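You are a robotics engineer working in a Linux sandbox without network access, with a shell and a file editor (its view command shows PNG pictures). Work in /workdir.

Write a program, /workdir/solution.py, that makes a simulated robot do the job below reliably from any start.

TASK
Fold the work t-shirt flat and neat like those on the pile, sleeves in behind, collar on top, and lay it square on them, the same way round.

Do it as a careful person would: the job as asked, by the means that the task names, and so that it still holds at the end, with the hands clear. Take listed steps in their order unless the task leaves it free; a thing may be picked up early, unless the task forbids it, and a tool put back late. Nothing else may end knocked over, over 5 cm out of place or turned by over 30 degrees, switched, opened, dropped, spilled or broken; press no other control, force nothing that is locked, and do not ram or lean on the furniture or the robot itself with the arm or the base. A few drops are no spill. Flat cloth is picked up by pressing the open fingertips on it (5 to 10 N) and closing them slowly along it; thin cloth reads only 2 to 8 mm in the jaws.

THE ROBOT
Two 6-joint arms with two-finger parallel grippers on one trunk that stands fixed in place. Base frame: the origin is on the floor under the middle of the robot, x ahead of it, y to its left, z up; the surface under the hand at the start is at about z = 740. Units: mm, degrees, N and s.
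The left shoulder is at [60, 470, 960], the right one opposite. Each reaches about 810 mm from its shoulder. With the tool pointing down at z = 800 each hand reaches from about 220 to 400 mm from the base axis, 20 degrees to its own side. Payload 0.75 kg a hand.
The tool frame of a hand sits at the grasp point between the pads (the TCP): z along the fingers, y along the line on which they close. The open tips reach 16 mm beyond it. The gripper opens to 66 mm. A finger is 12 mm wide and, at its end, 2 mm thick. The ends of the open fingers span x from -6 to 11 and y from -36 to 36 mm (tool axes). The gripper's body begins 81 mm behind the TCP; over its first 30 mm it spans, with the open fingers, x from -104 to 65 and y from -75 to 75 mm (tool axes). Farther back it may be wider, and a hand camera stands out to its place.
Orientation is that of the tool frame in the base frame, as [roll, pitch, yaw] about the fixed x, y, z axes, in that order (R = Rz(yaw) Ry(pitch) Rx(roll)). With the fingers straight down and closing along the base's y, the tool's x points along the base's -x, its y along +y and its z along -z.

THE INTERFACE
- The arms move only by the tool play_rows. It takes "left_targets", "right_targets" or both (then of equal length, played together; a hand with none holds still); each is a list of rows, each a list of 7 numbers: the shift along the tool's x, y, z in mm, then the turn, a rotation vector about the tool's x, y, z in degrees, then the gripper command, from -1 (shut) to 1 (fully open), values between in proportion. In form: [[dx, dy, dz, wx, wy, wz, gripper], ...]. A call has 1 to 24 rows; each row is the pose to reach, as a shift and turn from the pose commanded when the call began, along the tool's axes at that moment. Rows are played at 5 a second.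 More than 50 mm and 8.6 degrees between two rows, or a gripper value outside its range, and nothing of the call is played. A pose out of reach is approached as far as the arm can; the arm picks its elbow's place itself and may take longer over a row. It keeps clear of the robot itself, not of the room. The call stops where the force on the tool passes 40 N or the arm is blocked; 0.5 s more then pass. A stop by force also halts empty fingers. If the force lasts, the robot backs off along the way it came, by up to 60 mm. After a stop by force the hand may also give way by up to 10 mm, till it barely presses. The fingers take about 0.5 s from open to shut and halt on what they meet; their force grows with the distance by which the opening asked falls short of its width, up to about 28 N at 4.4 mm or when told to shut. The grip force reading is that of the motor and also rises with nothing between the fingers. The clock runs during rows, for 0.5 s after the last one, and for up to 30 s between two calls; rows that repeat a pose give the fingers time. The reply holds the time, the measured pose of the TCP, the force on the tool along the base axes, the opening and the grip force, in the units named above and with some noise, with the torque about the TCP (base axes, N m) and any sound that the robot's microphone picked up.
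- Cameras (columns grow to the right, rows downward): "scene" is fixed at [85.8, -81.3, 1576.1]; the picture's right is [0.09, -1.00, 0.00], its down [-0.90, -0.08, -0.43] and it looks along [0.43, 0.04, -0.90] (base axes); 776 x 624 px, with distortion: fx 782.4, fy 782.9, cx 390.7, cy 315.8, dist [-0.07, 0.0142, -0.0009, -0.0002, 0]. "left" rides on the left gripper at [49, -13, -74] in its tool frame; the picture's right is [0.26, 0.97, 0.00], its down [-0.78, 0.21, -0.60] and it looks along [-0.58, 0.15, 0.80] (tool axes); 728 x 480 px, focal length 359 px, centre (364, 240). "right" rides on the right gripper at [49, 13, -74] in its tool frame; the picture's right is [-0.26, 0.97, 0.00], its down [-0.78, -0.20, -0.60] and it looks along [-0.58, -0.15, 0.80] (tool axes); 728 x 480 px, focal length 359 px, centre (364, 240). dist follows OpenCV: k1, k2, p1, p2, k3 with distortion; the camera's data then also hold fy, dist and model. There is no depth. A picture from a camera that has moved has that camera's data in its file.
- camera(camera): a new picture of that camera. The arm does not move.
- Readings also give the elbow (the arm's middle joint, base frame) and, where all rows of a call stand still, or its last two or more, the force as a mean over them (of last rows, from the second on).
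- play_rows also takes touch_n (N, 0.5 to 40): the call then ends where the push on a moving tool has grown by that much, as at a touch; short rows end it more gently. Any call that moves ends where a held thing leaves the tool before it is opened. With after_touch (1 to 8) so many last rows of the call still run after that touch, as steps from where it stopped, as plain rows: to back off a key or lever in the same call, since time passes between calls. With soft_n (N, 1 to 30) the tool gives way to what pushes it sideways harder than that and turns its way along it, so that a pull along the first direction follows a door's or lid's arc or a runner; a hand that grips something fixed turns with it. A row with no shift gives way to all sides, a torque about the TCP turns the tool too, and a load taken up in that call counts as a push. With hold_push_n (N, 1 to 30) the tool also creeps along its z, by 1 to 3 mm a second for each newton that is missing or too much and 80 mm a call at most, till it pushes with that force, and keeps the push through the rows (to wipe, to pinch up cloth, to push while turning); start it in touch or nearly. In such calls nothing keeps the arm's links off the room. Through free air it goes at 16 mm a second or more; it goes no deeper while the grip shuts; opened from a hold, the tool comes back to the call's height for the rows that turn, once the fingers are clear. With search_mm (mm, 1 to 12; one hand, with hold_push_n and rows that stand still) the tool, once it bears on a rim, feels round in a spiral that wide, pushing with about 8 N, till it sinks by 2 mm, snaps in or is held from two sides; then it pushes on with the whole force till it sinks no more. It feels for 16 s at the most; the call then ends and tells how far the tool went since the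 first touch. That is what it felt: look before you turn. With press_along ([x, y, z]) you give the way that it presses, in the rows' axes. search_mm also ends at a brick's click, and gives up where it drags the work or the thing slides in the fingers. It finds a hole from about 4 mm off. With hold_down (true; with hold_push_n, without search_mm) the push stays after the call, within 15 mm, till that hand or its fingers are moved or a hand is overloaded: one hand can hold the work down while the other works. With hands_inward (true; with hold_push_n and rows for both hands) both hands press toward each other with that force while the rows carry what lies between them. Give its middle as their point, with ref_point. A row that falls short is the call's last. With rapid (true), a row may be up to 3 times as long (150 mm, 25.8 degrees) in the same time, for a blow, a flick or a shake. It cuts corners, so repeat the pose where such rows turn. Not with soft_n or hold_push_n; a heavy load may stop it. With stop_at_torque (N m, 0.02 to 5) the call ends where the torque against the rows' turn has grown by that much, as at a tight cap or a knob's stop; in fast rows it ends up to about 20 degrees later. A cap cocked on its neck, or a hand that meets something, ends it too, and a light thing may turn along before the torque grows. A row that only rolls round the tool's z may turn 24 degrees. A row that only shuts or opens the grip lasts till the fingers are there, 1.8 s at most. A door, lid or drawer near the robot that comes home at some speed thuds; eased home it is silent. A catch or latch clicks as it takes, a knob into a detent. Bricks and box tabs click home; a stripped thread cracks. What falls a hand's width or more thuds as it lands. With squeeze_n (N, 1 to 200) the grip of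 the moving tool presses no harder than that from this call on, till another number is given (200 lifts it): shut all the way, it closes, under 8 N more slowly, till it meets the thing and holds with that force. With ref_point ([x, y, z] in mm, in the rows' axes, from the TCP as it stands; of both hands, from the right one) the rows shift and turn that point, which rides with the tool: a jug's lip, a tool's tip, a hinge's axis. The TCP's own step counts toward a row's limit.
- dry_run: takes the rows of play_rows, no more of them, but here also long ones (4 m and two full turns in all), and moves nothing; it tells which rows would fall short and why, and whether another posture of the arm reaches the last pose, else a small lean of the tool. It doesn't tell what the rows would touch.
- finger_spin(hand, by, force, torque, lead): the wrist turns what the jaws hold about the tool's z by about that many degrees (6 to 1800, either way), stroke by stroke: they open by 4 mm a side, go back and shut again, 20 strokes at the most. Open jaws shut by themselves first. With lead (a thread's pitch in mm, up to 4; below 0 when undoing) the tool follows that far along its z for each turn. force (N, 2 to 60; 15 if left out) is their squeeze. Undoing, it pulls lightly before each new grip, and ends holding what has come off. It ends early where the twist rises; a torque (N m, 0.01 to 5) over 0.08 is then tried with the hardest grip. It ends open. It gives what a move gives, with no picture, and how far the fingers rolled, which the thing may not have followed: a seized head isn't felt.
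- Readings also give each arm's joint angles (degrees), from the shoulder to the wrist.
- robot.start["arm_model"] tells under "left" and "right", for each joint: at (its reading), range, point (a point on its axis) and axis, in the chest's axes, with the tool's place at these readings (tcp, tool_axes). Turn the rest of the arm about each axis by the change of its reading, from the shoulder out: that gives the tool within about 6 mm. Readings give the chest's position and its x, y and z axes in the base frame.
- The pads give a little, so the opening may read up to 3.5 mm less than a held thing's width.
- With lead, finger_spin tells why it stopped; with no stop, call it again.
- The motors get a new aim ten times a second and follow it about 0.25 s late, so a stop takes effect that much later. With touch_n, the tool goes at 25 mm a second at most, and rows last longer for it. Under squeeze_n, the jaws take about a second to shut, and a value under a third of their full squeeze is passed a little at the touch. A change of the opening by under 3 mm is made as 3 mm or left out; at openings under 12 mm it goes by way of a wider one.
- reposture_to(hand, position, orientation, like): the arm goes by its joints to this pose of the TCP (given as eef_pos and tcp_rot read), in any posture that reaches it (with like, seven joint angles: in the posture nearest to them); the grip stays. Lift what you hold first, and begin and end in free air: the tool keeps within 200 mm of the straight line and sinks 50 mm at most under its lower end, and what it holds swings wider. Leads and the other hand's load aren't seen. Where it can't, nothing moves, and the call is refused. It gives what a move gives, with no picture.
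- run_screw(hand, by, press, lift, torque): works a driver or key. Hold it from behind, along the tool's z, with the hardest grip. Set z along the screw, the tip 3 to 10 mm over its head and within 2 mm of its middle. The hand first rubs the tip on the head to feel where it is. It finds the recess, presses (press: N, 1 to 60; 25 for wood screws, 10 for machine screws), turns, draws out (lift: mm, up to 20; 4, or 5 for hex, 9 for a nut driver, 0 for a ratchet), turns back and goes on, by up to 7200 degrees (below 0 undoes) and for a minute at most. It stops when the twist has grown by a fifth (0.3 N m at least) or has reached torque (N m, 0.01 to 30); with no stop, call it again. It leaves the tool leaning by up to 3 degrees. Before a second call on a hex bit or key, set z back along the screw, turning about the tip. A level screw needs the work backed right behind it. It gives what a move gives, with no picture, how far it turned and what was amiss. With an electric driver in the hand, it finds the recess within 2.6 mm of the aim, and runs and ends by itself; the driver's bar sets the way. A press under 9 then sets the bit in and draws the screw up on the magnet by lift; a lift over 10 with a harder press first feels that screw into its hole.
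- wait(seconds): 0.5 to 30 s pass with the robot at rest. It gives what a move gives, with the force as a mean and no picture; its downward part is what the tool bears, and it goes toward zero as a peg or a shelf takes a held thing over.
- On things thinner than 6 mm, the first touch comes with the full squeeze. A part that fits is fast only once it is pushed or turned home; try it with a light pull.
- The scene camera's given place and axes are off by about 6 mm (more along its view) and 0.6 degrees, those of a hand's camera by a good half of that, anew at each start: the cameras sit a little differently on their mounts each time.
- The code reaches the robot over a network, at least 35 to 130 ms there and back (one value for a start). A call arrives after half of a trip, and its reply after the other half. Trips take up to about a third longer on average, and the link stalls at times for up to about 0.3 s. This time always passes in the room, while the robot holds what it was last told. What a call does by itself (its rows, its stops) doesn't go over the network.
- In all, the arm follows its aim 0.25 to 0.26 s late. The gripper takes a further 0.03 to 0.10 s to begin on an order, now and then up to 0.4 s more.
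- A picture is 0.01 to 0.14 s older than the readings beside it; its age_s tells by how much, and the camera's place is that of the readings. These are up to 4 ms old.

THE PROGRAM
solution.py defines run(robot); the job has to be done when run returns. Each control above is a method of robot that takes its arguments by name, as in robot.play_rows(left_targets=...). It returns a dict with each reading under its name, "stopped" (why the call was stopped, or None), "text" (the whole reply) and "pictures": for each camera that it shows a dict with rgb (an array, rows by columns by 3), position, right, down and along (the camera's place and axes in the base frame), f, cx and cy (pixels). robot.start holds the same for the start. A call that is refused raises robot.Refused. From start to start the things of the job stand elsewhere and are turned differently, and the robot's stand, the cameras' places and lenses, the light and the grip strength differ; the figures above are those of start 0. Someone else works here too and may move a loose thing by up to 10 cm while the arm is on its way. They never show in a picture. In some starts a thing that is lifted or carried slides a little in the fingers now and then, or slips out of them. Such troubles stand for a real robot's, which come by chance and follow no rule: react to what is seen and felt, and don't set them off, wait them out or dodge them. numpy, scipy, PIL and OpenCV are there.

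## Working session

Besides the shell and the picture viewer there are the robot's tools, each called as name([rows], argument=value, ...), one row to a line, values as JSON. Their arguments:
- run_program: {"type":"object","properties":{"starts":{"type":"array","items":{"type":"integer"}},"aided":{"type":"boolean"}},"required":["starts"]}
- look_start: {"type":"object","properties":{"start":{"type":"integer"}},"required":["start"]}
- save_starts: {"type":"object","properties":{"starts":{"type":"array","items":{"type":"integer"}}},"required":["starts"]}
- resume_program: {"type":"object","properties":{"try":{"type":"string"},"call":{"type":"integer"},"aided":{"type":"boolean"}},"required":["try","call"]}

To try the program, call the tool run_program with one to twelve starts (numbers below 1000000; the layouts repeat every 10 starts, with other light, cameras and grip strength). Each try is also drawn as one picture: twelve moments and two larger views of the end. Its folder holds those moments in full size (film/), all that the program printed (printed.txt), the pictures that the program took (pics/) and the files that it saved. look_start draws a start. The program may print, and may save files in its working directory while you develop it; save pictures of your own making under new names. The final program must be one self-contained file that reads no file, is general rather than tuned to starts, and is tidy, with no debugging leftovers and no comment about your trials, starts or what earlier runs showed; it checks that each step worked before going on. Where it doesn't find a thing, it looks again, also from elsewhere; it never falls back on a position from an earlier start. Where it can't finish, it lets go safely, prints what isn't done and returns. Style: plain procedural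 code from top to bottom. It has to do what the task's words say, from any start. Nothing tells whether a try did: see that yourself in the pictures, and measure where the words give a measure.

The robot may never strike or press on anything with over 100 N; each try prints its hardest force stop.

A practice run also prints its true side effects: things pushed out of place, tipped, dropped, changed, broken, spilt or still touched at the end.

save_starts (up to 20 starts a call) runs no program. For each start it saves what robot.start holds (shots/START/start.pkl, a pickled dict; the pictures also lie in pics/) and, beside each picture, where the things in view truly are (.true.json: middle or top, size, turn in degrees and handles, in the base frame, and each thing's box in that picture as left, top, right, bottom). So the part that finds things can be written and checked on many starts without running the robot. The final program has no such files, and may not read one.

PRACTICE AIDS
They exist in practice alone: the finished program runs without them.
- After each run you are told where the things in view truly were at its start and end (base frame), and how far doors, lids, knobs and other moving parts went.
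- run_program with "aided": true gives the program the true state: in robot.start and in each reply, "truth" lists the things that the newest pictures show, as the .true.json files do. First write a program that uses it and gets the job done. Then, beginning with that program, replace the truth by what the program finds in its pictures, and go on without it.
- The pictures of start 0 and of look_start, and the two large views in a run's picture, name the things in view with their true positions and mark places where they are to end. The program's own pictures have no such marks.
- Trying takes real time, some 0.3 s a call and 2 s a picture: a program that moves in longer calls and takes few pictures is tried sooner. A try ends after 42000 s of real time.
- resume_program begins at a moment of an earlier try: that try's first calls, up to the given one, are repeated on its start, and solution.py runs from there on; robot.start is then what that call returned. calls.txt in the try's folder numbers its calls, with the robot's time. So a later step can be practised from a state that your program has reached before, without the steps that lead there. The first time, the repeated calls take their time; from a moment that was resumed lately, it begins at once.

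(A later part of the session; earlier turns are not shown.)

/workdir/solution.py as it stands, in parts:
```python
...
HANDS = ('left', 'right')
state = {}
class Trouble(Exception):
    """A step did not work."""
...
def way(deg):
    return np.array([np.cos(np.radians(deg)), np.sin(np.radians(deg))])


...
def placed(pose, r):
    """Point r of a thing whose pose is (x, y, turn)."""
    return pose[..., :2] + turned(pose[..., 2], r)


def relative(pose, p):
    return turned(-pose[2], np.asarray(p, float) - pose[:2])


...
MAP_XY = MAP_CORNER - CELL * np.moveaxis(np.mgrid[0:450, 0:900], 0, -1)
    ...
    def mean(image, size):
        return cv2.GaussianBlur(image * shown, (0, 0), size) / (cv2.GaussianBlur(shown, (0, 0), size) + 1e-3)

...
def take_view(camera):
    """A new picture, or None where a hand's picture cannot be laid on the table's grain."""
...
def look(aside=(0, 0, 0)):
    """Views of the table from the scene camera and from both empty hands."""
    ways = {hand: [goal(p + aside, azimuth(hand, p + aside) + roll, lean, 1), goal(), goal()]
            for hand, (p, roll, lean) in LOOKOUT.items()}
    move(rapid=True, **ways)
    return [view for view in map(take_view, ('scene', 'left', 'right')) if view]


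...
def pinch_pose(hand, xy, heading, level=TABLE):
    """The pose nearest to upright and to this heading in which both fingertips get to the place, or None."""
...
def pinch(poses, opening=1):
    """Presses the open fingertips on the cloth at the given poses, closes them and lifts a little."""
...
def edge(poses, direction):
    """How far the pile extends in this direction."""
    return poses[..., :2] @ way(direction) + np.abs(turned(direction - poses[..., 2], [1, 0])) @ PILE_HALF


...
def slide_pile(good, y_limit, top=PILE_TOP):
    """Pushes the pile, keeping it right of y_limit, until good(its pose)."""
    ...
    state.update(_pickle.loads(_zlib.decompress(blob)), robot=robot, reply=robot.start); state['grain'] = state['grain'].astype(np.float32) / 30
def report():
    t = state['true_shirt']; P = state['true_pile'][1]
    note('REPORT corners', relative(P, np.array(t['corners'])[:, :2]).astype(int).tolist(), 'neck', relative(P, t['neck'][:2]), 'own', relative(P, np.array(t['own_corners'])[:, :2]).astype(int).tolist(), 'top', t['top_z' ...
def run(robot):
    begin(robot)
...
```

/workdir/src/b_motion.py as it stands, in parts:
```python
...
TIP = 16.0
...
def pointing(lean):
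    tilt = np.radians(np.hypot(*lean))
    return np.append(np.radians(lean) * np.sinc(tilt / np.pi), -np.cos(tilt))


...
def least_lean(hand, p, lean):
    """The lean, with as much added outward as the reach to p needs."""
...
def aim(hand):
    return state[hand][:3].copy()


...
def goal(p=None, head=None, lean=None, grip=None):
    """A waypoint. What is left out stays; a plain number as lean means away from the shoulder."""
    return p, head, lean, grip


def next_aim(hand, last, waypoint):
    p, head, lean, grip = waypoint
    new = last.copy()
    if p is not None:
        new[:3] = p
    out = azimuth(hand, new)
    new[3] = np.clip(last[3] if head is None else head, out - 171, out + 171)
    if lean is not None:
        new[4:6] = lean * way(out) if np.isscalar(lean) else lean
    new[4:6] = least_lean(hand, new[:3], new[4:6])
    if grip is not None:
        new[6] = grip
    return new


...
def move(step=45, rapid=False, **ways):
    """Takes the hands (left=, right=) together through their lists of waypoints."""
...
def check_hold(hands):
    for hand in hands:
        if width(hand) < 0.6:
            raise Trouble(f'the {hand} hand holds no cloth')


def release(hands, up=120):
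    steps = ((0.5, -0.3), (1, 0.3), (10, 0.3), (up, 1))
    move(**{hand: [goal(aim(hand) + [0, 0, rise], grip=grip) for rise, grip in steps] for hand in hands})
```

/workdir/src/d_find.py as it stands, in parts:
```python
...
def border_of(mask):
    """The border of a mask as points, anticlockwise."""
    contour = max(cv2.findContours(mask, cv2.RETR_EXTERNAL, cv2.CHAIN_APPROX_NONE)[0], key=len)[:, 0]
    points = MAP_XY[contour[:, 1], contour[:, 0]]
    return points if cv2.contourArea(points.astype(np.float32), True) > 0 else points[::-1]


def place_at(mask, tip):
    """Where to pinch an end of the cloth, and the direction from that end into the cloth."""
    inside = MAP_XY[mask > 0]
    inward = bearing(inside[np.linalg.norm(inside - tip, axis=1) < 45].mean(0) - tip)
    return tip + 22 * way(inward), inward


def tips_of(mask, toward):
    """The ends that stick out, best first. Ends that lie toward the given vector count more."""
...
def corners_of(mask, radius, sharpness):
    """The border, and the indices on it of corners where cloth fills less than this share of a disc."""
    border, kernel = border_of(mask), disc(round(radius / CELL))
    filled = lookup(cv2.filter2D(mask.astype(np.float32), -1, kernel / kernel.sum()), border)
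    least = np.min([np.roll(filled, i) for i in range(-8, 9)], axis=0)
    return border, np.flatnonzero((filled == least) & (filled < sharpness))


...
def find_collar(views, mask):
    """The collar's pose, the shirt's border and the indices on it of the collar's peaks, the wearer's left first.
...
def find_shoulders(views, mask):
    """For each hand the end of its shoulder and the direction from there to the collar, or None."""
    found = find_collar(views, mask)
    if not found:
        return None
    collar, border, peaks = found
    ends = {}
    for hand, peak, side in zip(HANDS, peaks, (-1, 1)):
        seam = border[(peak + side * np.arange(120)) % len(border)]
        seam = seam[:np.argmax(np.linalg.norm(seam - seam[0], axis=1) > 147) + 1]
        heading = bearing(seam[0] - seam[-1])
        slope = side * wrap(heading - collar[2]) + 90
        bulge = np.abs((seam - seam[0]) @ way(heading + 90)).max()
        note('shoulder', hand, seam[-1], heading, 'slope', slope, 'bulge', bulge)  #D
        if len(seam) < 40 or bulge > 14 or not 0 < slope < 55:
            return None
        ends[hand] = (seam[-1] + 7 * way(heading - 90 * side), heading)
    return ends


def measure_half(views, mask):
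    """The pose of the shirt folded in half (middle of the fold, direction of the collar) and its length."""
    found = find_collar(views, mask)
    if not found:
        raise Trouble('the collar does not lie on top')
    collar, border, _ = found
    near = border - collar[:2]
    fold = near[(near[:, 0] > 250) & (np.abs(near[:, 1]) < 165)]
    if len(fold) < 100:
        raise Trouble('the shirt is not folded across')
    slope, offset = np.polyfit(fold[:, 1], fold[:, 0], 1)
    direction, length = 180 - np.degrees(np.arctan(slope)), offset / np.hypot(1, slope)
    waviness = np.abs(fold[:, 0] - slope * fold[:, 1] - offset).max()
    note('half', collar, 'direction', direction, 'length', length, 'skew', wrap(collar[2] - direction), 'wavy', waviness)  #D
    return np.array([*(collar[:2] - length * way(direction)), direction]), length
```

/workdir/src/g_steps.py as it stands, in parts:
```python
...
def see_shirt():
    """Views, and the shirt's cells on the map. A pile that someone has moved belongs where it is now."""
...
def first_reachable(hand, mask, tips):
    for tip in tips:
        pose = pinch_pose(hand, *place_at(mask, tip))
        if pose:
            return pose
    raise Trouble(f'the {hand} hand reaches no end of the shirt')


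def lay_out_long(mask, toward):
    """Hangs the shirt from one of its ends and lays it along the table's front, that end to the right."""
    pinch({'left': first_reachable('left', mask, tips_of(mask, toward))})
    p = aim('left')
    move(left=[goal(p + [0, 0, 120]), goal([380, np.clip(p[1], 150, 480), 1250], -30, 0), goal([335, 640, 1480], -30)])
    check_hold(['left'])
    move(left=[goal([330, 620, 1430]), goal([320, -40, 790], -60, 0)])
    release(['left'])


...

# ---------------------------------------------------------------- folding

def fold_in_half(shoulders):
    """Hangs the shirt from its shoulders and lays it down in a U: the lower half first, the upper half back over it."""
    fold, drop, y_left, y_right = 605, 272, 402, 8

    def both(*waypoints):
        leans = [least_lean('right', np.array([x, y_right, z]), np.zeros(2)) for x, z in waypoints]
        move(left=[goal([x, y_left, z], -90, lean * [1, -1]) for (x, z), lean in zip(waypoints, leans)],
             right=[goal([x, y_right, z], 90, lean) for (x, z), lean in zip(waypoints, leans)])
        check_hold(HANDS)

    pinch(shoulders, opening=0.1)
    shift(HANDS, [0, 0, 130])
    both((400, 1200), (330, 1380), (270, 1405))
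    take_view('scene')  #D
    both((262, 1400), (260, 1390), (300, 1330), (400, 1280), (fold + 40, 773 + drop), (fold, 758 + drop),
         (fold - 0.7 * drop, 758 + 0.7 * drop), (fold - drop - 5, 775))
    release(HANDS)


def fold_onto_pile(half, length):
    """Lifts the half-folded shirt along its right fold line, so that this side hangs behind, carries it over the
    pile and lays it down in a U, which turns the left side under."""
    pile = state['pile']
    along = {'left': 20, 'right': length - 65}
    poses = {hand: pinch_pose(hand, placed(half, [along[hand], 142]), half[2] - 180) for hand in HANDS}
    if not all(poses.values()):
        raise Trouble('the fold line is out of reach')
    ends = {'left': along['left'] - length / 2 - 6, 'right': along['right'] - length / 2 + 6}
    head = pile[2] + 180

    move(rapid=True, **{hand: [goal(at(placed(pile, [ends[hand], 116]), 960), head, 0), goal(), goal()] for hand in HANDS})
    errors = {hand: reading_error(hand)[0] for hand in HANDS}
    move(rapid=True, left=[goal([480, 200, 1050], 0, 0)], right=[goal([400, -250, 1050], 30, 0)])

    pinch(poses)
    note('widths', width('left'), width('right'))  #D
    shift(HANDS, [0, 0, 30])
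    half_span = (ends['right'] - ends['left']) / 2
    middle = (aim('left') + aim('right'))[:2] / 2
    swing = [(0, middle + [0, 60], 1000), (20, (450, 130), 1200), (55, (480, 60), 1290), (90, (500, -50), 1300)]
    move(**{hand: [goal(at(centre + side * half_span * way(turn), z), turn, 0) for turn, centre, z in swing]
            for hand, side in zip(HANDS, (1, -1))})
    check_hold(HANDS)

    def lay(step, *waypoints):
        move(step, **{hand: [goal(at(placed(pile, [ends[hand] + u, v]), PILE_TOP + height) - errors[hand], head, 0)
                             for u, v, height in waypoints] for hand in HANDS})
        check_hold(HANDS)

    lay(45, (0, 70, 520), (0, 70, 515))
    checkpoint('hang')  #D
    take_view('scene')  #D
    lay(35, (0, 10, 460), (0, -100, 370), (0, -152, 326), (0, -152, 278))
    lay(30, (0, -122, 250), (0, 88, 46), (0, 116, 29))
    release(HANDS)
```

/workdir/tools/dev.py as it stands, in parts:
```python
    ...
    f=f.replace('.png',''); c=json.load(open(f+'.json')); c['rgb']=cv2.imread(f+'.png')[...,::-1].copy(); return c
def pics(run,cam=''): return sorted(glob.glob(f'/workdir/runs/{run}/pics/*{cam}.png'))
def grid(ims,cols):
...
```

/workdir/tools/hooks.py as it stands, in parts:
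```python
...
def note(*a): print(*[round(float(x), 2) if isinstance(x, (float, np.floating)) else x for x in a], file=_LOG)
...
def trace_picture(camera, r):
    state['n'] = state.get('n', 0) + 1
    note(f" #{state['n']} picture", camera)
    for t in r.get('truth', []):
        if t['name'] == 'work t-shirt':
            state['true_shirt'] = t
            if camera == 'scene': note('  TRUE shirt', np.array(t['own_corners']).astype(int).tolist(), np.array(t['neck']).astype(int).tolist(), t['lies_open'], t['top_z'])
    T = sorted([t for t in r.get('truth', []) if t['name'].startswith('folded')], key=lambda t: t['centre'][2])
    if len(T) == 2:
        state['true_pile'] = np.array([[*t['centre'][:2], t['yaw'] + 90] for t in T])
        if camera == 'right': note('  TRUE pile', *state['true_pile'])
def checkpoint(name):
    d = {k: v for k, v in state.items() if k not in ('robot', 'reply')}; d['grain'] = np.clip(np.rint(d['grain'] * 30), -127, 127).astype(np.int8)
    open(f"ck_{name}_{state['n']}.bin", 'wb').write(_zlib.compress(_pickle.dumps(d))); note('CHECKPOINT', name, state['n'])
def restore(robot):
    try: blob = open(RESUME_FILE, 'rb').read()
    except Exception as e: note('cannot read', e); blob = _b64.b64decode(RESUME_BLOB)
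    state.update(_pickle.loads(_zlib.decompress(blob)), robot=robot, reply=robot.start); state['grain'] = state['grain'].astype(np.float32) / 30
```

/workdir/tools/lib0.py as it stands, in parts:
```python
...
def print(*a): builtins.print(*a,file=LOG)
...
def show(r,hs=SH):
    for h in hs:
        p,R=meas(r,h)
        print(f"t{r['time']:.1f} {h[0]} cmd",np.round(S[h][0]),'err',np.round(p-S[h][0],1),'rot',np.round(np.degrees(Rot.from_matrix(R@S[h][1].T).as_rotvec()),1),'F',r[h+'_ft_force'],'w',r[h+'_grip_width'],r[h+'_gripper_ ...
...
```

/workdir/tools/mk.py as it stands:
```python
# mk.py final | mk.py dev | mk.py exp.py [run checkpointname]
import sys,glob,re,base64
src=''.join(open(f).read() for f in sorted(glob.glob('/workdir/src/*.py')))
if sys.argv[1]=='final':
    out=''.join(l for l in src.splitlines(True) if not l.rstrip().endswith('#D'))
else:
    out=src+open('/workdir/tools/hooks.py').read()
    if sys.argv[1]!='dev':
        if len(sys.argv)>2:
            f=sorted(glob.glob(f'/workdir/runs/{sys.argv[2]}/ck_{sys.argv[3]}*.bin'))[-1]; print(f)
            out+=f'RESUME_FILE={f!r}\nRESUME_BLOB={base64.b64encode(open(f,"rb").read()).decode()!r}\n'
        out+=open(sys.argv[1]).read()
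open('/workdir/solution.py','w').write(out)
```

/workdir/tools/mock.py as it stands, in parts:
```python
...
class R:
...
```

View /workdir/runs/045_start32/film.png

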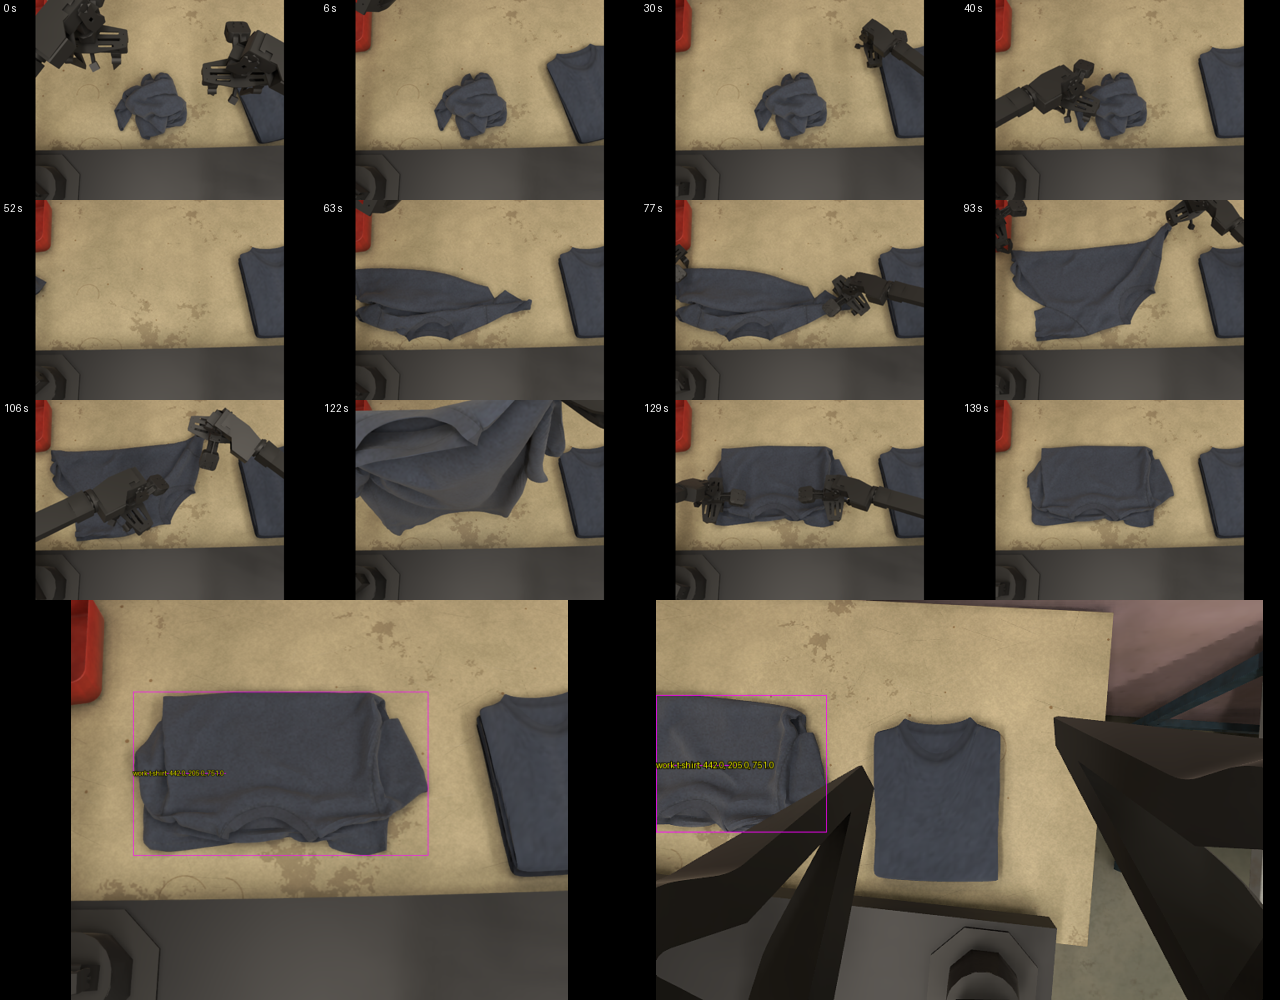

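```bash
cd /workdir && python3 - <<'E'
import cv2,numpy as np
ims=[cv2.imread(f'/workdir/runs/045_start{s}/film.png')[:600] for s in (34,38)]
cv2.imwrite('/workdir/pics/m.png',np.vstack(ims))
E
for s in 34 38 39; do echo == $s; grep -E "TRUE shirt|^rope|CHECK" runs/045_start$s/log.txt | uniq | cut -c1-130;  grep -A4 "pinch left miss" runs/045_start$s/log.txt | grep "#" | awk '{print $1,$3,$(NF-1),$NF}' | tr '\n' ';'; done
```

```text
== 34
  TRUE shirt [[434, 192, 742], [358, 159, 741], [460, 59, 741], [382, 270, 741]] [471, 125, 748] 0.13 869.0
CHECKPOINT unspread 30
  TRUE shirt [[362, 447, 766], [340, 569, 742], [346, 609, 755], [334, -59, 768]] [239, 298, 767] 0.34 798.0
CHECKPOINT unspread 47
rope [458.9 495.7 756. ] [332.1 -60.1 756. ] 570.05
  TRUE shirt [[276, 140, 742], [361, 459, 741], [444, 437, 741], [635, -109, 769]] [399, 172, 746] 0.48 801.0
CHECKPOINT unspread 66
rope [557.5 416.  756. ] [632.  -91.3 752.9] 512.75
  TRUE shirt [[278, 134, 742], [320, 363, 746], [422, 338, 785], [673, -106, 780]] [414, 131, 752] 0.43 819.0
CHECKPOINT unspread 84
rope [272.  327.9 756. ] [607.2 -59.7 752.9] 512.41
#37 l 3.5 32.2;#38 l 3.9 33.0;#39 l 3.5 31.6;#40 l 3.1 30.2;#55 l 8.2 6.4;#55 r 6.6 3.7;#56 l 7.4 4.3;#73 l 7.0 19.9;#73 r 5.9 5.2;#74 l 6.2 16.4;#93 l 9.0 6.5;#93 r 9.0 4.1;#94 l 8.6 5.4;== 38
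  TRUE shirt [[388, 59, 742], [310, 31, 741], [407, -75, 741], [340, 140, 741]] [421, -9, 748] 0.13 869.0
CHECKPOINT unspread 10
  TRUE shirt [[421, 419, 758], [301, 663, 742], [379, 490, 741], [351, -64, 765]] [206, 269, 742] 0.34 794.0
CHECKPOINT unspread 27
rope [415.8 501.6 756. ] [360.1 -62.8 756. ] 567.21
  TRUE shirt [[535, 386, 745], [442, 401, 741], [535, 407, 772], [641, -121, 759]] [380, 149, 742] 0.35 810.0
CHECKPOINT unspread 46
rope [550.1 428.4 756. ] [ 638.3 -107.2  752.4] 542.81
  TRUE shirt [[556, 367, 753], [458, 352, 742], [531, 395, 787], [645, -108, 763]] [402, 136, 742] 0.31 820.0
CHECKPOINT unspread 65
rope [416.8 441.7 756. ] [589.3 -67.2 754.3] 537.32
#17 l 5.6 5.5;#18 l 5.2 4.8;#19 l 5.2 5.3;#20 l 5.0 3.9;#35 l 7.9 26.0;#35 r 2.0 29.3;#36 l 7.7 24.7;#54 l 9.4 32.6;#54 r 3.2 33.5;#55 l 9.2 33.3;#73 l 6.8 8.1;#73 r 7.2 3.7;#74 l 6.5 6.6;== 39
  TRUE shirt [[463, 75, 742], [390, 38, 741], [499, -55, 741], [406, 150, 741]] [505, 12, 748] 0.13 869.0
CHECKPOINT unspread 10
  TRUE shirt [[306, 325, 742], [431, 537, 741], [341, 517, 741], [315, -66, 751]] [270, 287, 742] 0.41 792.0
CHECKPOINT unspread 27
rope [448.4 620.7 756. ] [324.  -54.8 756. ] 686.92
  TRUE shirt [[316, 273, 742], [522, 540, 750], [269, 390, 741], [655, -116, 754]] [380, 60, 742] 0.5 789.0
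CHECKPOINT unspread 46
rope [562.6 554.3 756. ] [ 652.2 -104.3  752.4] 664.68
  TRUE shirt [[297, 287, 742], [538, 514, 765], [237, 389, 741], [669, -101, 758]] [341, 37, 742] 0.56 795.0
CHECKPOINT spread 65
  TRUE shirt [[269, 40, 777], [285, 463, 803], [279, 441, 1245], [305, 8, 1229]] [223, 207, 1389] 0.11 1419.0
  TRUE shirt [[292, 22, 741], [285, 463, 754], [439, 468, 741], [407, -80, 748]] [291, 198, 754] 0.46 789.0
CHECKPOINT half 86
#17 l 5.1 4.5;#18 l 5.1 4.1;#19 l 5.3 4.4;#20 l 4.9 3.4;#35 l 2.9 28.1;#35 r 8.2 3.6;#36 l 2.9 27.6;#54 l 1.3 9.7;#54 r 6.5 5.9;#55 l 1.1 8.1;#73 l 4.2 6.6;#73 r 4.4 4.3;#74 l 2.3 28.0;
```

View /workdir/pics/m.png

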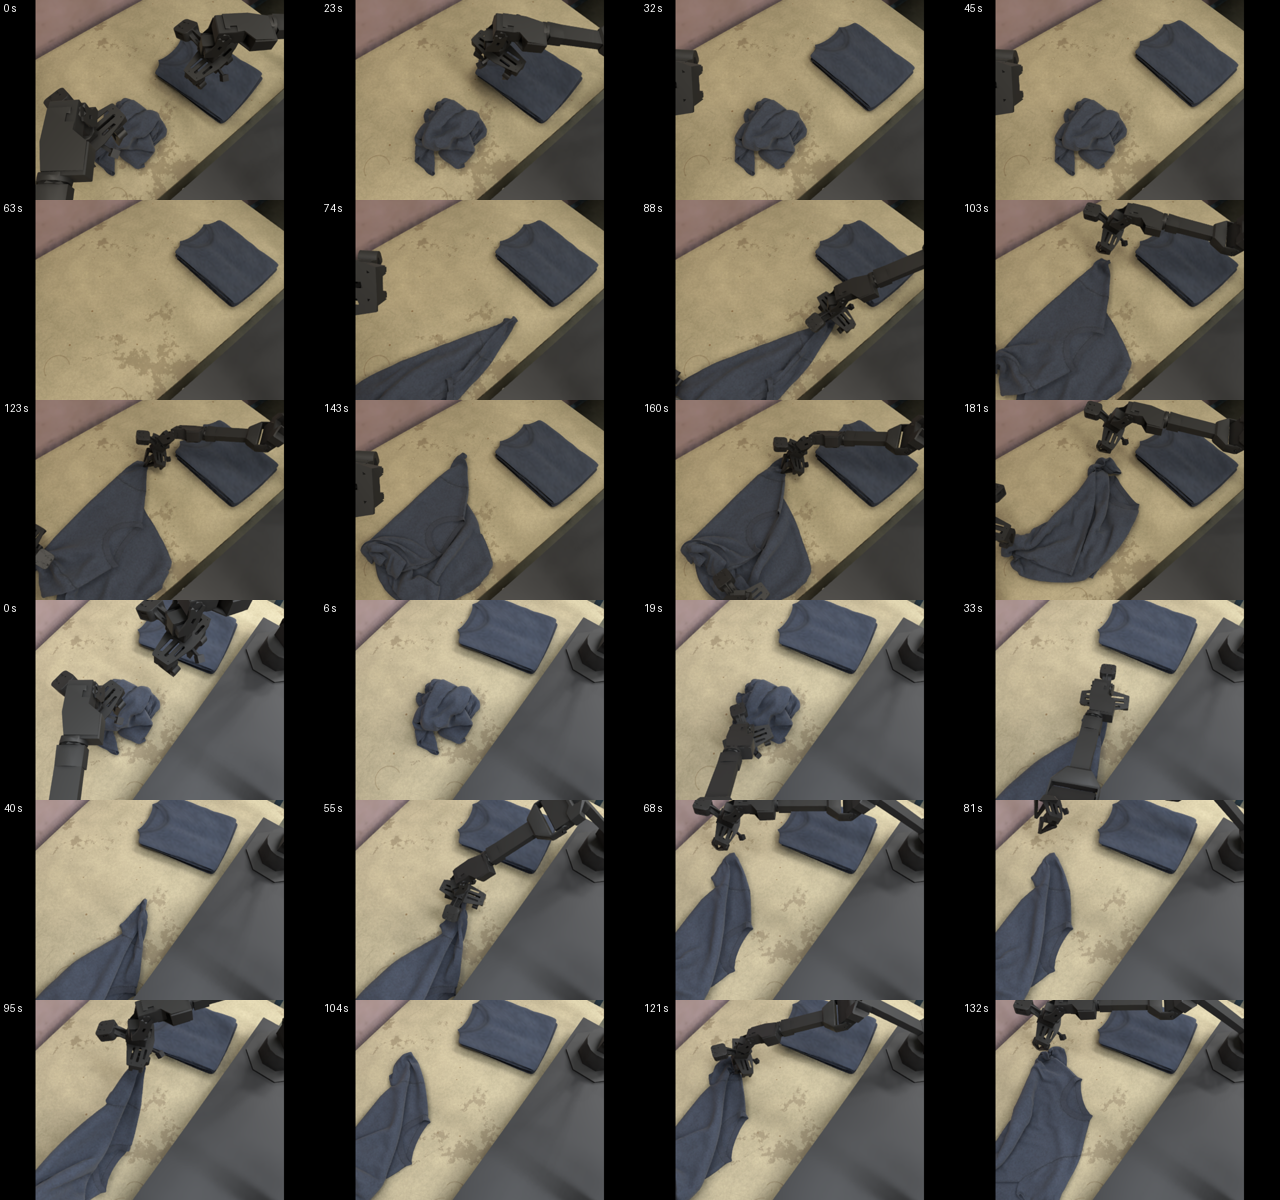

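```bash
cd /workdir && python3 - <<'E'
import re,glob,numpy as np
for f in sorted(glob.glob('runs/04[45]_*/log.txt')):
    L=open(f).read().split('\n'); last=None
    for i,l in enumerate(L):
        if 'TRUE shirt' in l: last=eval(l.split('shirt')[1].split(']]')[0]+']]')
        if l.startswith('rope'):
            v=[float(x) for x in re.findall(r'-?\d+\.?\d*',l)]; j=next((k for k in range(i,len(L)) if 'pinch right miss' in L[k]),None)
            w=[x.split('w ')[1].split()[0] for x in L[j+5:j+7] if ' w ' in x]
            C=np.array(last)[:,:2]; nx=next((x for x in L[j:] if 'TRUE shirt' in x),'').split()[-2:]
            print(f[5:16],'gap',round(v[6]),'w',w,'dist to H0,H1,S2',np.linalg.norm(C[:3]-v[:2],axis=1).round(),'tip->H1,S2',np.linalg.norm(C[1:3]-v[3:5],axis=1).round(),nx); break
E
```

```text
044_start20 gap 653 w ['3.0', '3.8'] dist to H0,H1,S2 [213.  84. 174.] tip->H1,S2 [598. 634.] ['0.49', '785.0']
044_start21 gap 654 w ['2.2', '5.4'] dist to H0,H1,S2 [354. 104. 247.] tip->H1,S2 [647. 658.] ['0.56', '781.0']
044_start23 gap 672 w ['3.7', '3.0'] dist to H0,H1,S2 [181. 152.  11.] tip->H1,S2 [539. 678.] ['0.61', '782.0']
044_start24 gap 653 w ['3.3', '2.6'] dist to H0,H1,S2 [346.  83. 173.] tip->H1,S2 [631. 625.] ['0.55', '795.0']
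044_start25 gap 575 w ['1.9', '3.1'] dist to H0,H1,S2 [178. 110. 180.] tip->H1,S2 [598. 667.] ['0.43', '787.0']
044_start26 gap 671 w ['5.2', '3.6'] dist to H0,H1,S2 [305.  32. 122.] tip->H1,S2 [645. 590.] ['0.47', '785.0']
044_start27 gap 647 w ['3.0', '3.8'] dist to H0,H1,S2 [195.  83.  11.] tip->H1,S2 [599. 656.] ['0.58', '787.0']
044_start28 gap 603 w [] dist to H0,H1,S2 [193. 113. 172.] tip->H1,S2 [580. 661.] []
044_start29 gap 680 w ['3.5', '2.6'] dist to H0,H1,S2 [288.  50. 113.] tip->H1,S2 [722. 568.] ['0.54', '793.0']
045_start30 gap 642 w ['2.2', '4.0'] dist to H0,H1,S2 [132. 101. 126.] tip->H1,S2 [547. 664.] ['0.49', '789.0']
045_start31 gap 636 w ['4.2', '6.2'] dist to H0,H1,S2 [297.  77. 183.] tip->H1,S2 [562. 607.] ['0.55', '792.0']
045_start32 gap 651 w ['2.9', '3.2'] dist to H0,H1,S2 [278.  46. 149.] tip->H1,S2 [626. 607.] ['0.5', '776.0']
045_start33 gap 652 w ['2.1', '5.6'] dist to H0,H1,S2 [237. 105. 151.] tip->H1,S2 [550. 642.] ['0.51', '806.0']
045_start34 gap 570 w ['7.0', '2.7'] dist to H0,H1,S2 [108. 140. 160.] tip->H1,S2 [629. 669.] ['0.48', '801.0']
045_start35 gap 649 w ['4.8', '2.8'] dist to H0,H1,S2 [219.  88. 173.] tip->H1,S2 [680. 656.] ['0.49', '798.0']
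045_start36 gap 621 w ['5.2', '3.3'] dist to H0,H1,S2 [198. 107. 121.] tip->H1,S2 [616. 623.] ['0.49', '787.0']
045_start37 gap 662 w ['2.4', '3.1'] dist to H0,H1,S2 [303.  68. 137.] tip->H1,S2 [594. 647.] ['0.51', '793.0']
045_start38 gap 567 w ['7.0', '2.0'] dist to H0,H1,S2 [ 83. 198.  39.] tip->H1,S2 [728. 553.] ['0.35', '810.0']
045_start39 gap 687 w ['2.3', '2.9'] dist to H0,H1,S2 [328.  85. 149.] tip->H1,S2 [601. 572.] ['0.5', '789.0']
```

```bash
cd /workdir
python3 - <<'E'
p='src/g_steps.py'; s=open(p).read()
a=s.index('def lay_out_long'); b=s.index('# ---------------------------------------------------------------- folding')
s=s[:a]+'''def fetch(mask):
    """Brings the shirt's right end to where the left hand reaches it."""
    pinch({'right': first_reachable('right', mask, tips_of(mask, [0, -3]))})
    move(right=[goal(aim('right') + [0, 0, 120]), goal([390, 130, 1280], 60, 0), goal([380, 130, 1120]),
                goal([320, -90, 790], 90, 0)])
    release(['right'])


def lay_out_long(pose):
    """Hangs the shirt from one of its ends and lays it along the table's front, that end to the right."""
    pinch({'left': pose})
    p = aim('left')
    move(left=[goal(p + [0, 0, 120]), goal([380, np.clip(p[1], 150, 480), 1250], -30, 0), goal([335, 640, 1480], -30)])
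    check_hold(['left'])
    move(left=[goal([330, 620, 1430]), goal([320, -40, 790], -60, 0)])
    release(['left'])


def stretch_out(mask):
    """Lifts the shirt by its right end and by the far corner of its left end, so that it falls open, and lays it
    down away from the robot."""
    right = first_reachable('right', mask, tips_of(mask, [0, -3])[:2])
    border, corners = corners_of(mask, 40, 0.42)
    spans = np.linalg.norm(border[corners] - right[0][:2], axis=1)
    ends = border[corners][spans > min(625, 0.93 * spans.max(initial=0))]
    left = first_reachable('left', mask, sorted(ends, key=lambda p: -p[0]))
    gap = np.linalg.norm(left[0] - right[0])
    note('rope', left[0], right[0], gap)  #D
    pinch({'left': left, 'right': right})
    y = -105 + np.clip(gap - 20, 300, 670)
    move(left=[goal([290, y, 900]), goal([260, y, 1230], -60, 30), goal([260, y, 1150]), goal([370, y, 930], lean=0),
               goal([530, y - 10, 850])],
         right=[goal([300, -80, 900]), goal([260, -105, 1230], 30, 30), goal([260, -105, 1150]),
                goal([410, -105, 930], lean=0), goal([640, -105, 820])])
    check_hold(HANDS)
    move(left=[goal(aim('left') + [0, -15, -50])], right=[goal(aim('right') + [-5, 15, -25])])
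    release(HANDS)


def spread_out(toward):
    """Works the shirt open, beginning with an end that lies toward the given vector, until its collar and
    shoulders show. Gives the poses for pinching the shoulders."""
    for _ in range(3):
        slide_pile(out_of_the_way, 50)
        mask = see_shirt()[1]
        pose = pinch_pose('left', *place_at(mask, tips_of(mask, toward)[0]))
        if pose:
            lay_out_long(pose)
            break
        fetch(mask)
        toward = [0, -3]
    mask = see_shirt()[1]
    for _ in range(2):
        checkpoint('unspread')  #D
        stretch_out(mask)
        views, mask = see_shirt()
        poses = {hand: pinch_pose(hand, *end) for hand, end in find_shoulders(views, mask).items()}
        if poses and all(poses.values()):
            return poses
    raise Trouble('the shirt did not fall open')


'''+s[b:]
s=s.replace("fold, drop, y_left, y_right = 605, 272, 402, 8","fold, drop, y_left, y_right = 595, 297, 352, -42")
s=s.replace("    take_view('scene')  #D\n    both((262","    both((262")
a=s.index('def fold_onto_pile')
s=s[:a]+'''def smooth_out(mask):
    """Hangs the half-folded shirt from the ends of its fold, so that its wrinkles drop out, and draws it flat."""
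    ends = find_fold(mask)
    poses = {hand: pinch_pose(hand, *ends[hand]) for hand in HANDS}
    if not all(poses.values()):
        raise Trouble('the fold is out of reach')
    gathered = sum(18 * abs(np.sin(np.radians(poses[hand][1] - ends[hand][1]))) for hand in HANDS)
    half_span = (np.linalg.norm(ends['left'][0] - ends['right'][0]) - gathered + 8) / 2
    note('fold ends', ends, poses, half_span)  #D

    def both(*waypoints):
        ways = {}
        for hand, side in zip(HANDS, (1, -1)):
            head = poses[hand][1] - ends[hand][1] - 90 * side
            ways[hand] = [tips_to(hand, [x, 215 + side * half_span, z], head) for x, z in waypoints]
        move(**ways)
        check_hold(HANDS)

    pinch(poses, opening=0.5)
    both((480, 950), (330, 1155), (238, 1150))
    take_view('scene')  #D
    both((236, 1145), (240, 1110), (275, 1070), (430, 915), (586, 760))
    release(HANDS)


'''+s[a:]
s=s.replace("""    poses = {hand: pinch_pose(hand, placed(half, [along[hand], 142]), half[2] - 180) for hand in HANDS}
""","""    poses = {hand: pinch_pose(hand, placed(half, [along[hand], 142]), half[2] - 190) for hand in HANDS}
""")
s=s.replace("    head = pile[2] + 180\n","    head = pile[2] + 170\n")
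s=s.replace("way(turn), z), turn, 0) for turn","way(turn), z), turn - 10, 0) for turn")
s=s.replace("(55, (480, 60), 1290), (90, (500, -50), 1300)]","(55, (480, 60), 1270), (90, (500, -50), 1280)]")
s=s.replace("lay(45, (0, 70, 520), (0, 70, 515))","lay(45, (0, 120, 495), (0, 115, 490))")
open(p,'w').write(s)

p='src/b_motion.py'; s=open(p).read()
s=s.replace('''def next_aim(''','''def tips_to(hand, p, head):
    """The waypoint that brings the fingertips to p, as upright as the reach allows."""
    p, lean = np.asarray(p, float), np.zeros(2)
    for _ in range(3):
        lean = least_lean(hand, p - TIP * pointing(lean), np.zeros(2))
    return goal(p - TIP * pointing(lean), head, lean)


def next_aim(''')
open(p,'w').write(s)

p='src/d_find.py'; s=open(p).read()
s=s.replace('''direction from there to the collar, or None."""
    found = find_collar(views, mask)
    if not found:
        return None''','''direction from there to the collar, if both lie free."""
    found = find_collar(views, mask)
    if not found:
        return {}''').replace("""not 0 < slope < 55:
            return None""","""not 0 < slope < 55:
            return {}""")
s=s.replace('''def measure_half(''','''def find_fold(mask):
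    """For each hand a place near its end of the shirt's far edge, and the direction from there along that edge."""
    border = border_of(mask)
    middle = MAP_XY[mask > 0].mean(0)
    far = border[(border[:, 0] > middle[0] + 60) & (np.abs(border[:, 1] - middle[1]) < 150)]
    if len(far) < 100:
        raise Trouble('the shirt is not folded across')
    slope, offset = np.polyfit(far[:, 1], far[:, 0], 1)
    line = np.array([offset, 0, -np.degrees(np.arctan(slope))])
    along = relative(line, border)
    along = along[along[:, 0] > -25, 1]
    return {'left': (placed(line, [-14, along.max() - 25]), line[2] - 90),
            'right': (placed(line, [-14, along.min() + 25]), line[2] + 90)}


def measure_half(''')
open(p,'w').write(s)

p='tools/hooks.py'; s=open(p).read()
s=s.replace("t['lies_open'], t['top_z'])","t['lies_open'], t['top_z'], 'corners', np.array(t['corners'])[:, :2].astype(int).tolist())")
s+='''def report():
    t = state['true_shirt']; P = state['true_pile'][1]
    note('REPORT corners', relative(P, np.array(t['corners'])[:, :2]).astype(int).tolist(), 'neck', relative(P, t['neck'][:2]), 'own', relative(P, np.array(t['own_corners'])[:, :2]).astype(int).tolist(), 'top', t['top_z'])
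'''
a=s.index('def restore'); b=s.index('def report')
s=s[:a]+'''def restore(robot):
    """picks the checkpoint whose time fits"""
    blob = _b64.b64decode(min(RESUME, key=lambda r: abs(r[0] - robot.start['time']))[1])
    state.update(_pickle.loads(_zlib.decompress(blob)), robot=robot, reply=robot.start); state['grain'] = state['grain'].astype(np.float32) / 30
    note('restored', state['n'], robot.start['time'])
'''+s[b:]
open(p,'w').write(s)

open('tools/mk.py','w').write('''# mk.py final | mk.py dev | mk.py exp.py [run:checkpoint ...]
import sys,glob,re,base64
src=''.join(open(f).read() for f in sorted(glob.glob('/workdir/src/*.py')))
if sys.argv[1]=='final':
    out=''.join(l for l in src.splitlines(True) if not l.rstrip().endswith('#D'))
else:
    out=src+open('/workdir/tools/hooks.py').read()
    if sys.argv[1]!='dev':
        out+='RESUME=[]\\n'
        for a in sys.argv[2:]:
            run,ck=a.split(':'); f=max(glob.glob(f'/workdir/runs/{run}/ck_{ck}*.bin'),key=lambda f:int(f[:-4].split('_')[-1])); n=f[:-4].split('_')[-1]
            t=[float(l.split()[1]) for l in open(f'/workdir/runs/{run}/calls.txt') if l.split()[0]==n][0]; print(run,'call',n,'t',t)
            out+=f'RESUME.append(({t},{base64.b64encode(open(f,"rb").read()).decode()!r}))\\n'
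        out+=open(sys.argv[1]).read()
compile(out,'solution','exec')
open('/workdir/solution.py','w').write(out)
''')
E
cat > exp.py <<'E'
def run(robot):
    try:
        restore(robot)
        views, mask = see_shirt()
        poses = {hand: pinch_pose(hand, *end) for hand, end in find_shoulders(views, mask).items()}
        fold_in_half(poses)
        views, mask = see_shirt()
        checkpoint('half')
        smooth_out(mask)
        views, mask = see_shirt()
        checkpoint('smooth')
        half, length = measure_half(views, mask)
        slide_pile(within_reach, -50)
        state['half'] = half, length
        checkpoint('ready')
        fold_onto_pile(half, length)
        look(); report()
        checkpoint('laid')
    except Exception:
        note(_tb.format_exc())
E
python3 tools/mk.py exp.py 045_start36:spread 045_start37:spread
cat > /tmp/t.py <<'E'
exec(open('/workdir/tools/mock.py').read().split("G['run'](R())")[0])
r=R(); G['begin'](r); S=G['state']; S['pile']=np.array([442,-306,-56.]); S['home']=S['pile']; G['take_view']=lambda c:None
G['look']()
XY=G['MAP_XY']; mask=((XY[...,0]>280)&(XY[...,0]<585)&(abs(XY[...,1]-155)<225)).astype(np.uint8)
G['fetch'](mask);G['look']()
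G['fold_in_half']({'left':G['pinch_pose']('left',np.array([250,208.]),-75),'right':G['pinch_pose']('right',np.array([530,-72.]),166)})
G['look']()
G['smooth_out'](mask)
G['look']()
G['fold_onto_pile'](np.array([600,215,180.]),362)
print(open('/tmp/log.txt').read())
E
python3 /tmp/t.py 041_start0 | cut -c1-250 | grep -A48 "fold ends" | cut -c1-250 | awk 'NR==1||NR>24' | sed 's/ err.*//'; python3 /tmp/t.py 041_start0 | tail -3
```

```text
045_start36 call 47 t 83.2
045_start37 call 45 t 78.9
fold ends {'left': (array([570., 353.]), np.float64(-89.99999999999997)), 'right': (array([570., -43.]), np.float64(90.00000000000003))} {'left': (array([570., 353., 756.]), np.float64(-89.99999999999997), array([ 0., -0.])), 'right': (array([568.2, 
 #45 t80.3 r [579   8 773  78  26  24]
 #46 t82.0 l [586 415 896 -90   0   0]
 #46 t82.0 r [579   8 893  78  26  24]
 #47 t85.7 l [ 380  260 1320  135   33  -22]
 #47 t85.7 r [ 400 -420 1330 -160   38    6]
 #48 t90.0 l [ 445 -103  960  114   20  -30]
 #48 t90.0 r [ 606 -342  960  114    0    0]
 #49 t92.1 l [ 480  200 1050    0    0    0]
 #49 t92.1 r [ 400 -250 1050   30    0    0]
 #50 t93.6 l [574  74 955 -10  26  -6]
 #50 t93.6 r [300  74 956 -10  14   3]
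 #51 t94.9 l [574  74 905 -10  24  -4]
 #51 t94.9 r [300  74 906 -10  13   0]
 #52 t96.2 l [574  74 790 -10  24  -4]
 #52 t96.2 r [300  74 791 -10  12  -2]
 #53 t97.3 l [574  74 755 -10  24  -4]
 #53 t97.3 r [300  74 756 -10  12  -2]
 #54 t98.0 l [574  74 746 -10  24  -4]
 #54 t98.0 r [300  74 747 -10  12  -2]
 #55 t98.7 l [574  74 737 -10  24  -4]
 #55 t98.7 r [300  74 738 -10  12  -2]
 #56 t99.4 l [574  74 728 -10  24  -4]
 #56 t99.4 r [300  74 729 -10  12  -2]
pinch left miss [ 0.  -0.   1.4]
pinch right miss [0.  0.  0.3]
 #64 t118.2 l [ 445 -103  928  114   18  -27] err [0 0 0] F [0 0 0] w 66.0 20
 #64 t118.2 r [ 606 -342  928  114    0    0] err [0 0 0] F [0 0 0] w 66.0 20
```

resume_program(try="045_start36", call=47, aided=true)

```text
start 36: the program ran to its end; ended at 243 s after 89 calls; force stops 0; side effects: ts pile was pushed out of place; picture: runs/046_start36/film.png
truly, at the start (base frame, mm): work t-shirt middle [414.0, -26.0, 782.0], its own corners (two of the hem, then the upper outer ends) [[418.0, 37.0, 742.0], [336.0, 22.0, 741.0], [415.0, -99.0, 741.0], [384.0, 124.0, 741.0]], the middle of its top edge [440.0, -36.0, 746.0], 13% lying open; folded work shirt middle [403.0, -433.0, 769.0], turned -98.0 degrees; folded work shirt middle [407.0, -444.0, 749.0], turned -101.0 degrees
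truly, at the end (base frame, mm): work t-shirt middle [424.0, -289.0, 792.0], its own corners (two of the hem, then the upper outer ends) [[592.0, -361.0, 783.0], [474.0, -380.0, 781.0], [487.0, -276.0, 780.0], [451.0, -297.0, 799.0]], the middle of its top edge [523.0, -456.0, 781.0], 30% lying open
```

resume_program(try="045_start37", call=45, aided=true)

```text
start 37: the program ran to its end; ended at 342 s after 169 calls; force stops 0; side effects: ts pile was pushed out of place; picture: runs/047_start37/film.png
truly, at the start (base frame, mm): work t-shirt middle [376.0, 81.0, 782.0], its own corners (two of the hem, then the upper outer ends) [[364.0, 143.0, 742.0], [289.0, 108.0, 741.0], [395.0, 12.0, 741.0], [310.0, 220.0, 741.0]], the middle of its top edge [404.0, 78.0, 748.0], 13% lying open; folded work shirt middle [405.0, -367.0, 769.0], turned -103.0 degrees; folded work shirt middle [407.0, -373.0, 749.0], turned -105.0 degrees
truly, at the end (base frame, mm): work t-shirt middle [391.0, -272.0, 788.0], its own corners (two of the hem, then the upper outer ends) [[283.0, -257.0, 795.0], [380.0, -236.0, 781.0], [471.0, -290.0, 780.0], [427.0, -344.0, 786.0]], the middle of its top edge [545.0, -462.0, 781.0], 34% lying open
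```

```bash
cd /workdir; ls -l --time-style=full-iso runs/046_start36/log.txt runs/047_start37/log.txt; cat > tools/keep.sh <<'E'
#!/bin/sh
# keep.sh 046 : copies the pictures of these runs to keep/
for d in /workdir/runs/$1_*; do n=$(basename $d); mkdir -p /workdir/keep/$n; cp -rn $d/pics /workdir/keep/$n/; done
E
chmod +x tools/keep.sh; tools/keep.sh 046; tools/keep.sh 047; sed -i "s#glob.glob(f'/workdir/runs/{run}/pics/\*{cam}.png')#glob.glob(f'/workdir/keep/{run}/pics/*{cam}.png')#" tools/dev.py; du -sh keep; df -h /workdir | tail -1; for r in 046_start36 047_start37; do grep -E "^(collar|half|trouble|widths|REPORT|STOP|CHECK|.*Trouble|.*Error|no reg|push|  TRUE shirt)" runs/$r/log.txt | uniq | cut -c1-200; done
```

```text
-rw-r--r-- 1 agent agent 11962 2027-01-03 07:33:10.467852242 +0000 runs/046_start36/log.txt
-rw-r--r-- 1 agent agent 20318 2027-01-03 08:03:38.463939631 +0000 runs/047_start37/log.txt
46M	keep
/dev/vda        252G  1.8G   80G   3% /
  TRUE shirt [[309, 231, 741], [503, 504, 749], [251, 384, 741], [653, -119, 764]] [355, 36, 742] 0.49 787.0 corners [[681, -95], [546, 519], [245, 409], [397, -30]]
collar [ 361.    21.  -133.9] 0.45
  TRUE shirt [[289, -15, 741], [302, 379, 742], [372, 420, 753], [340, -97, 755]] [286, 156, 752] 0.44 786.0 corners [[558, -72], [572, 389], [291, 385], [340, -115]]
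CHECKPOINT half 73
  TRUE shirt [[192, 29, 837], [206, 447, 863], [237, 465, 896], [217, -40, 924]] [202, 204, 803] 0.14 1164.0 corners [[263, 466], [192, 472], [174, -47], [239, -31]]
  TRUE shirt [[309, 7, 742], [330, 436, 742], [371, 451, 741], [418, -46, 741]] [248, 185, 742] 0.48 783.0 corners [[594, -16], [590, 442], [318, 440], [300, -4]]
CHECKPOINT smooth 92
collar [ 256.   185.  -173.6] 0.27
half [ 256.   185.  -173.6] direction 182.12 length 366.87 skew 4.31 wavy 5.17
push [ -89.3 -143.    90.   125. ] lag [5.7 1.3 0.5]
  TRUE shirt [[309, 7, 742], [330, 436, 742], [371, 451, 741], [418, -46, 741]] [248, 185, 742] 0.48 783.0 corners [[594, -16], [590, 442], [318, 440], [300, -4]]
push [186.  -42.9 180.   35. ] lag [3.8 0.8 2.9]
  TRUE shirt [[309, 7, 742], [330, 436, 742], [371, 451, 741], [418, -46, 741]] [248, 185, 742] 0.48 783.0 corners [[594, -16], [590, 442], [318, 440], [300, -4]]
CHECKPOINT ready 112
widths 4.6 6.0
CHECKPOINT hang 128
  TRUE shirt [[623, -339, 1240], [622, -304, 891], [548, -267, 794], [587, -216, 1118]] [630, -384, 1144] 0.09 1290.0 corners [[635, -391], [497, -94], [402, -120], [628, -407]]
  TRUE shirt [[592, -361, 783], [474, -380, 781], [487, -276, 780], [451, -297, 799]] [523, -456, 781] 0.3 841.0 corners [[624, -353], [461, -93], [235, -225], [411, -513]]
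REPORT corners [[132, 123], [-174, 117], [-177, -144], [159, -141]] neck [168.7 -16.2] own [[122, 91], [78, -19], [-4, 45], [-4, 3]] top 841.0
CHECKPOINT laid 136
  TRUE shirt [[314, 249, 741], [545, 531, 742], [240, 380, 741], [658, -110, 762]] [355, 34, 742] 0.51 793.0 corners [[658, -110], [586, 530], [227, 407], [409, -25]]
collar [ 350.    26.  -127.5] 0.4
no registration left
  TRUE shirt [[302, -27, 742], [301, 397, 750], [351, 385, 768], [335, -67, 752]] [269, 160, 742] 0.44 785.0 corners [[565, -70], [562, 394], [318, 425], [291, -69]]
CHECKPOINT half 71
  TRUE shirt [[243, 11, 858], [235, 454, 876], [222, 452, 922], [215, -42, 899]] [201, 214, 794] 0.13 1170.0 corners [[244, -59], [242, 483], [194, 499], [182, -57]]
  TRUE shirt [[343, -3, 742], [370, 435, 742], [367, 438, 751], [381, -40, 741]] [234, 204, 742] 0.51 779.0 corners [[601, 434], [341, 488], [305, -24], [593, -24]]
CHECKPOINT smooth 90
collar [ 226.  209. -180.] 0.3
half [ 226.  209. -180.] direction 179.1 length 378.32 skew 0.9 wavy 3.83
push [ -55.8 -143.    90.    70. ] lag [3.7 5.1 1.5]
  TRUE shirt [[343, -3, 742], [370, 435, 742], [367, 438, 751], [381, -40, 741]] [234, 204, 742] 0.51 779.0 corners [[601, 434], [341, 488], [305, -24], [593, -24]]
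push [-186.    94.4    0.    50. ] lag [2.2 3.8 5.7]
  TRUE shirt [[343, -3, 742], [370, 435, 742], [367, 438, 751], [381, -40, 741]] [234, 204, 742] 0.51 779.0 corners [[601, 434], [341, 488], [306, -25], [593, -24]]
push [-186.    94.4    0.    35. ] lag [2.2 5.3 6.7]
  TRUE shirt [[343, -3, 742], [370, 435, 742], [367, 438, 751], [382, -40, 741]] [234, 204, 742] 0.51 779.0 corners [[601, 434], [341, 488], [307, -26], [593, -24]]
push [-186.    94.4    0.    20. ] lag [2.1 4.1 7.7]
  TRUE shirt [[344, -3, 742], [370, 435, 742], [367, 438, 751], [387, -42, 741]] [234, 204, 742] 0.51 779.0 corners [[593, -24], [597, 439], [341, 488], [310, -28]]
push [-186.    94.4    0.    20. ] lag [3.4 3.1 6.7]
  TRUE shirt [[344, -3, 742], [370, 435, 742], [367, 438, 751], [386, -41, 741]] [234, 204, 742] 0.51 779.0 corners [[593, -24], [597, 439], [341, 488], [310, -28]]
push [186.  -68.6 180.   20. ] lag [ 3.4  6.7 -0.9]
  TRUE shirt [[344, -3, 742], [370, 435, 742], [367, 438, 751], [386, -41, 741]] [234, 204, 742] 0.51 779.0 corners [[593, -24], [597, 439], [341, 488], [310, -28]]
push [-186.    68.6    0.    35. ] lag [2.2 3.7 7.6]
  TRUE shirt [[344, -3, 742], [370, 435, 742], [367, 438, 751], [386, -41, 741]] [234, 204, 742] 0.51 779.0 corners [[593, -24], [597, 439], [341, 488], [310, -28]]
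push [-186.    68.6    0.    20. ] lag [0.9 4.6 7.9]
  TRUE shirt [[344, -4, 742], [370, 435, 742], [367, 438, 751], [388, -42, 741]] [234, 203, 742] 0.51 779.0 corners [[593, -24], [597, 439], [341, 488], [322, -40]]
push [-186.    68.6    0.    20. ] lag [-0.1  3.3  7.7]
  TRUE shirt [[344, -4, 742], [370, 435, 742], [367, 438, 751], [388, -42, 741]] [234, 203, 742] 0.51 779.0 corners [[593, -24], [597, 439], [341, 488], [323, -40]]
push [-186.    42.9    0.    20. ] lag [0.2 5.4 6.7]
  TRUE shirt [[344, -4, 742], [370, 435, 742], [367, 438, 751], [388, -42, 741]] [234, 203, 742] 0.51 779.0 corners [[593, -24], [597, 439], [341, 488], [323, -40]]
CHECKPOINT ready 190
widths 5.4 3.7
CHECKPOINT hang 206
  TRUE shirt [[522, -116, 1036], [476, -185, 812], [540, -271, 795], [566, -234, 1093]] [642, -393, 1134] 0.11 1283.0 corners [[649, -392], [446, -51], [394, -85], [641, -413]]
  TRUE shirt [[283, -257, 795], [380, -236, 781], [471, -290, 780], [427, -344, 786]] [545, -462, 781] 0.34 824.0 corners [[641, -366], [464, -85], [184, -189], [423, -524]]
REPORT corners [[131, 130], [-199, 111], [-244, -183], [164, -136]] neck [169.2  -0. ] own [[-137, -129], [-108, -34], [-17, 18], [8, -46]] top 824.0
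CHECKPOINT laid 214
```

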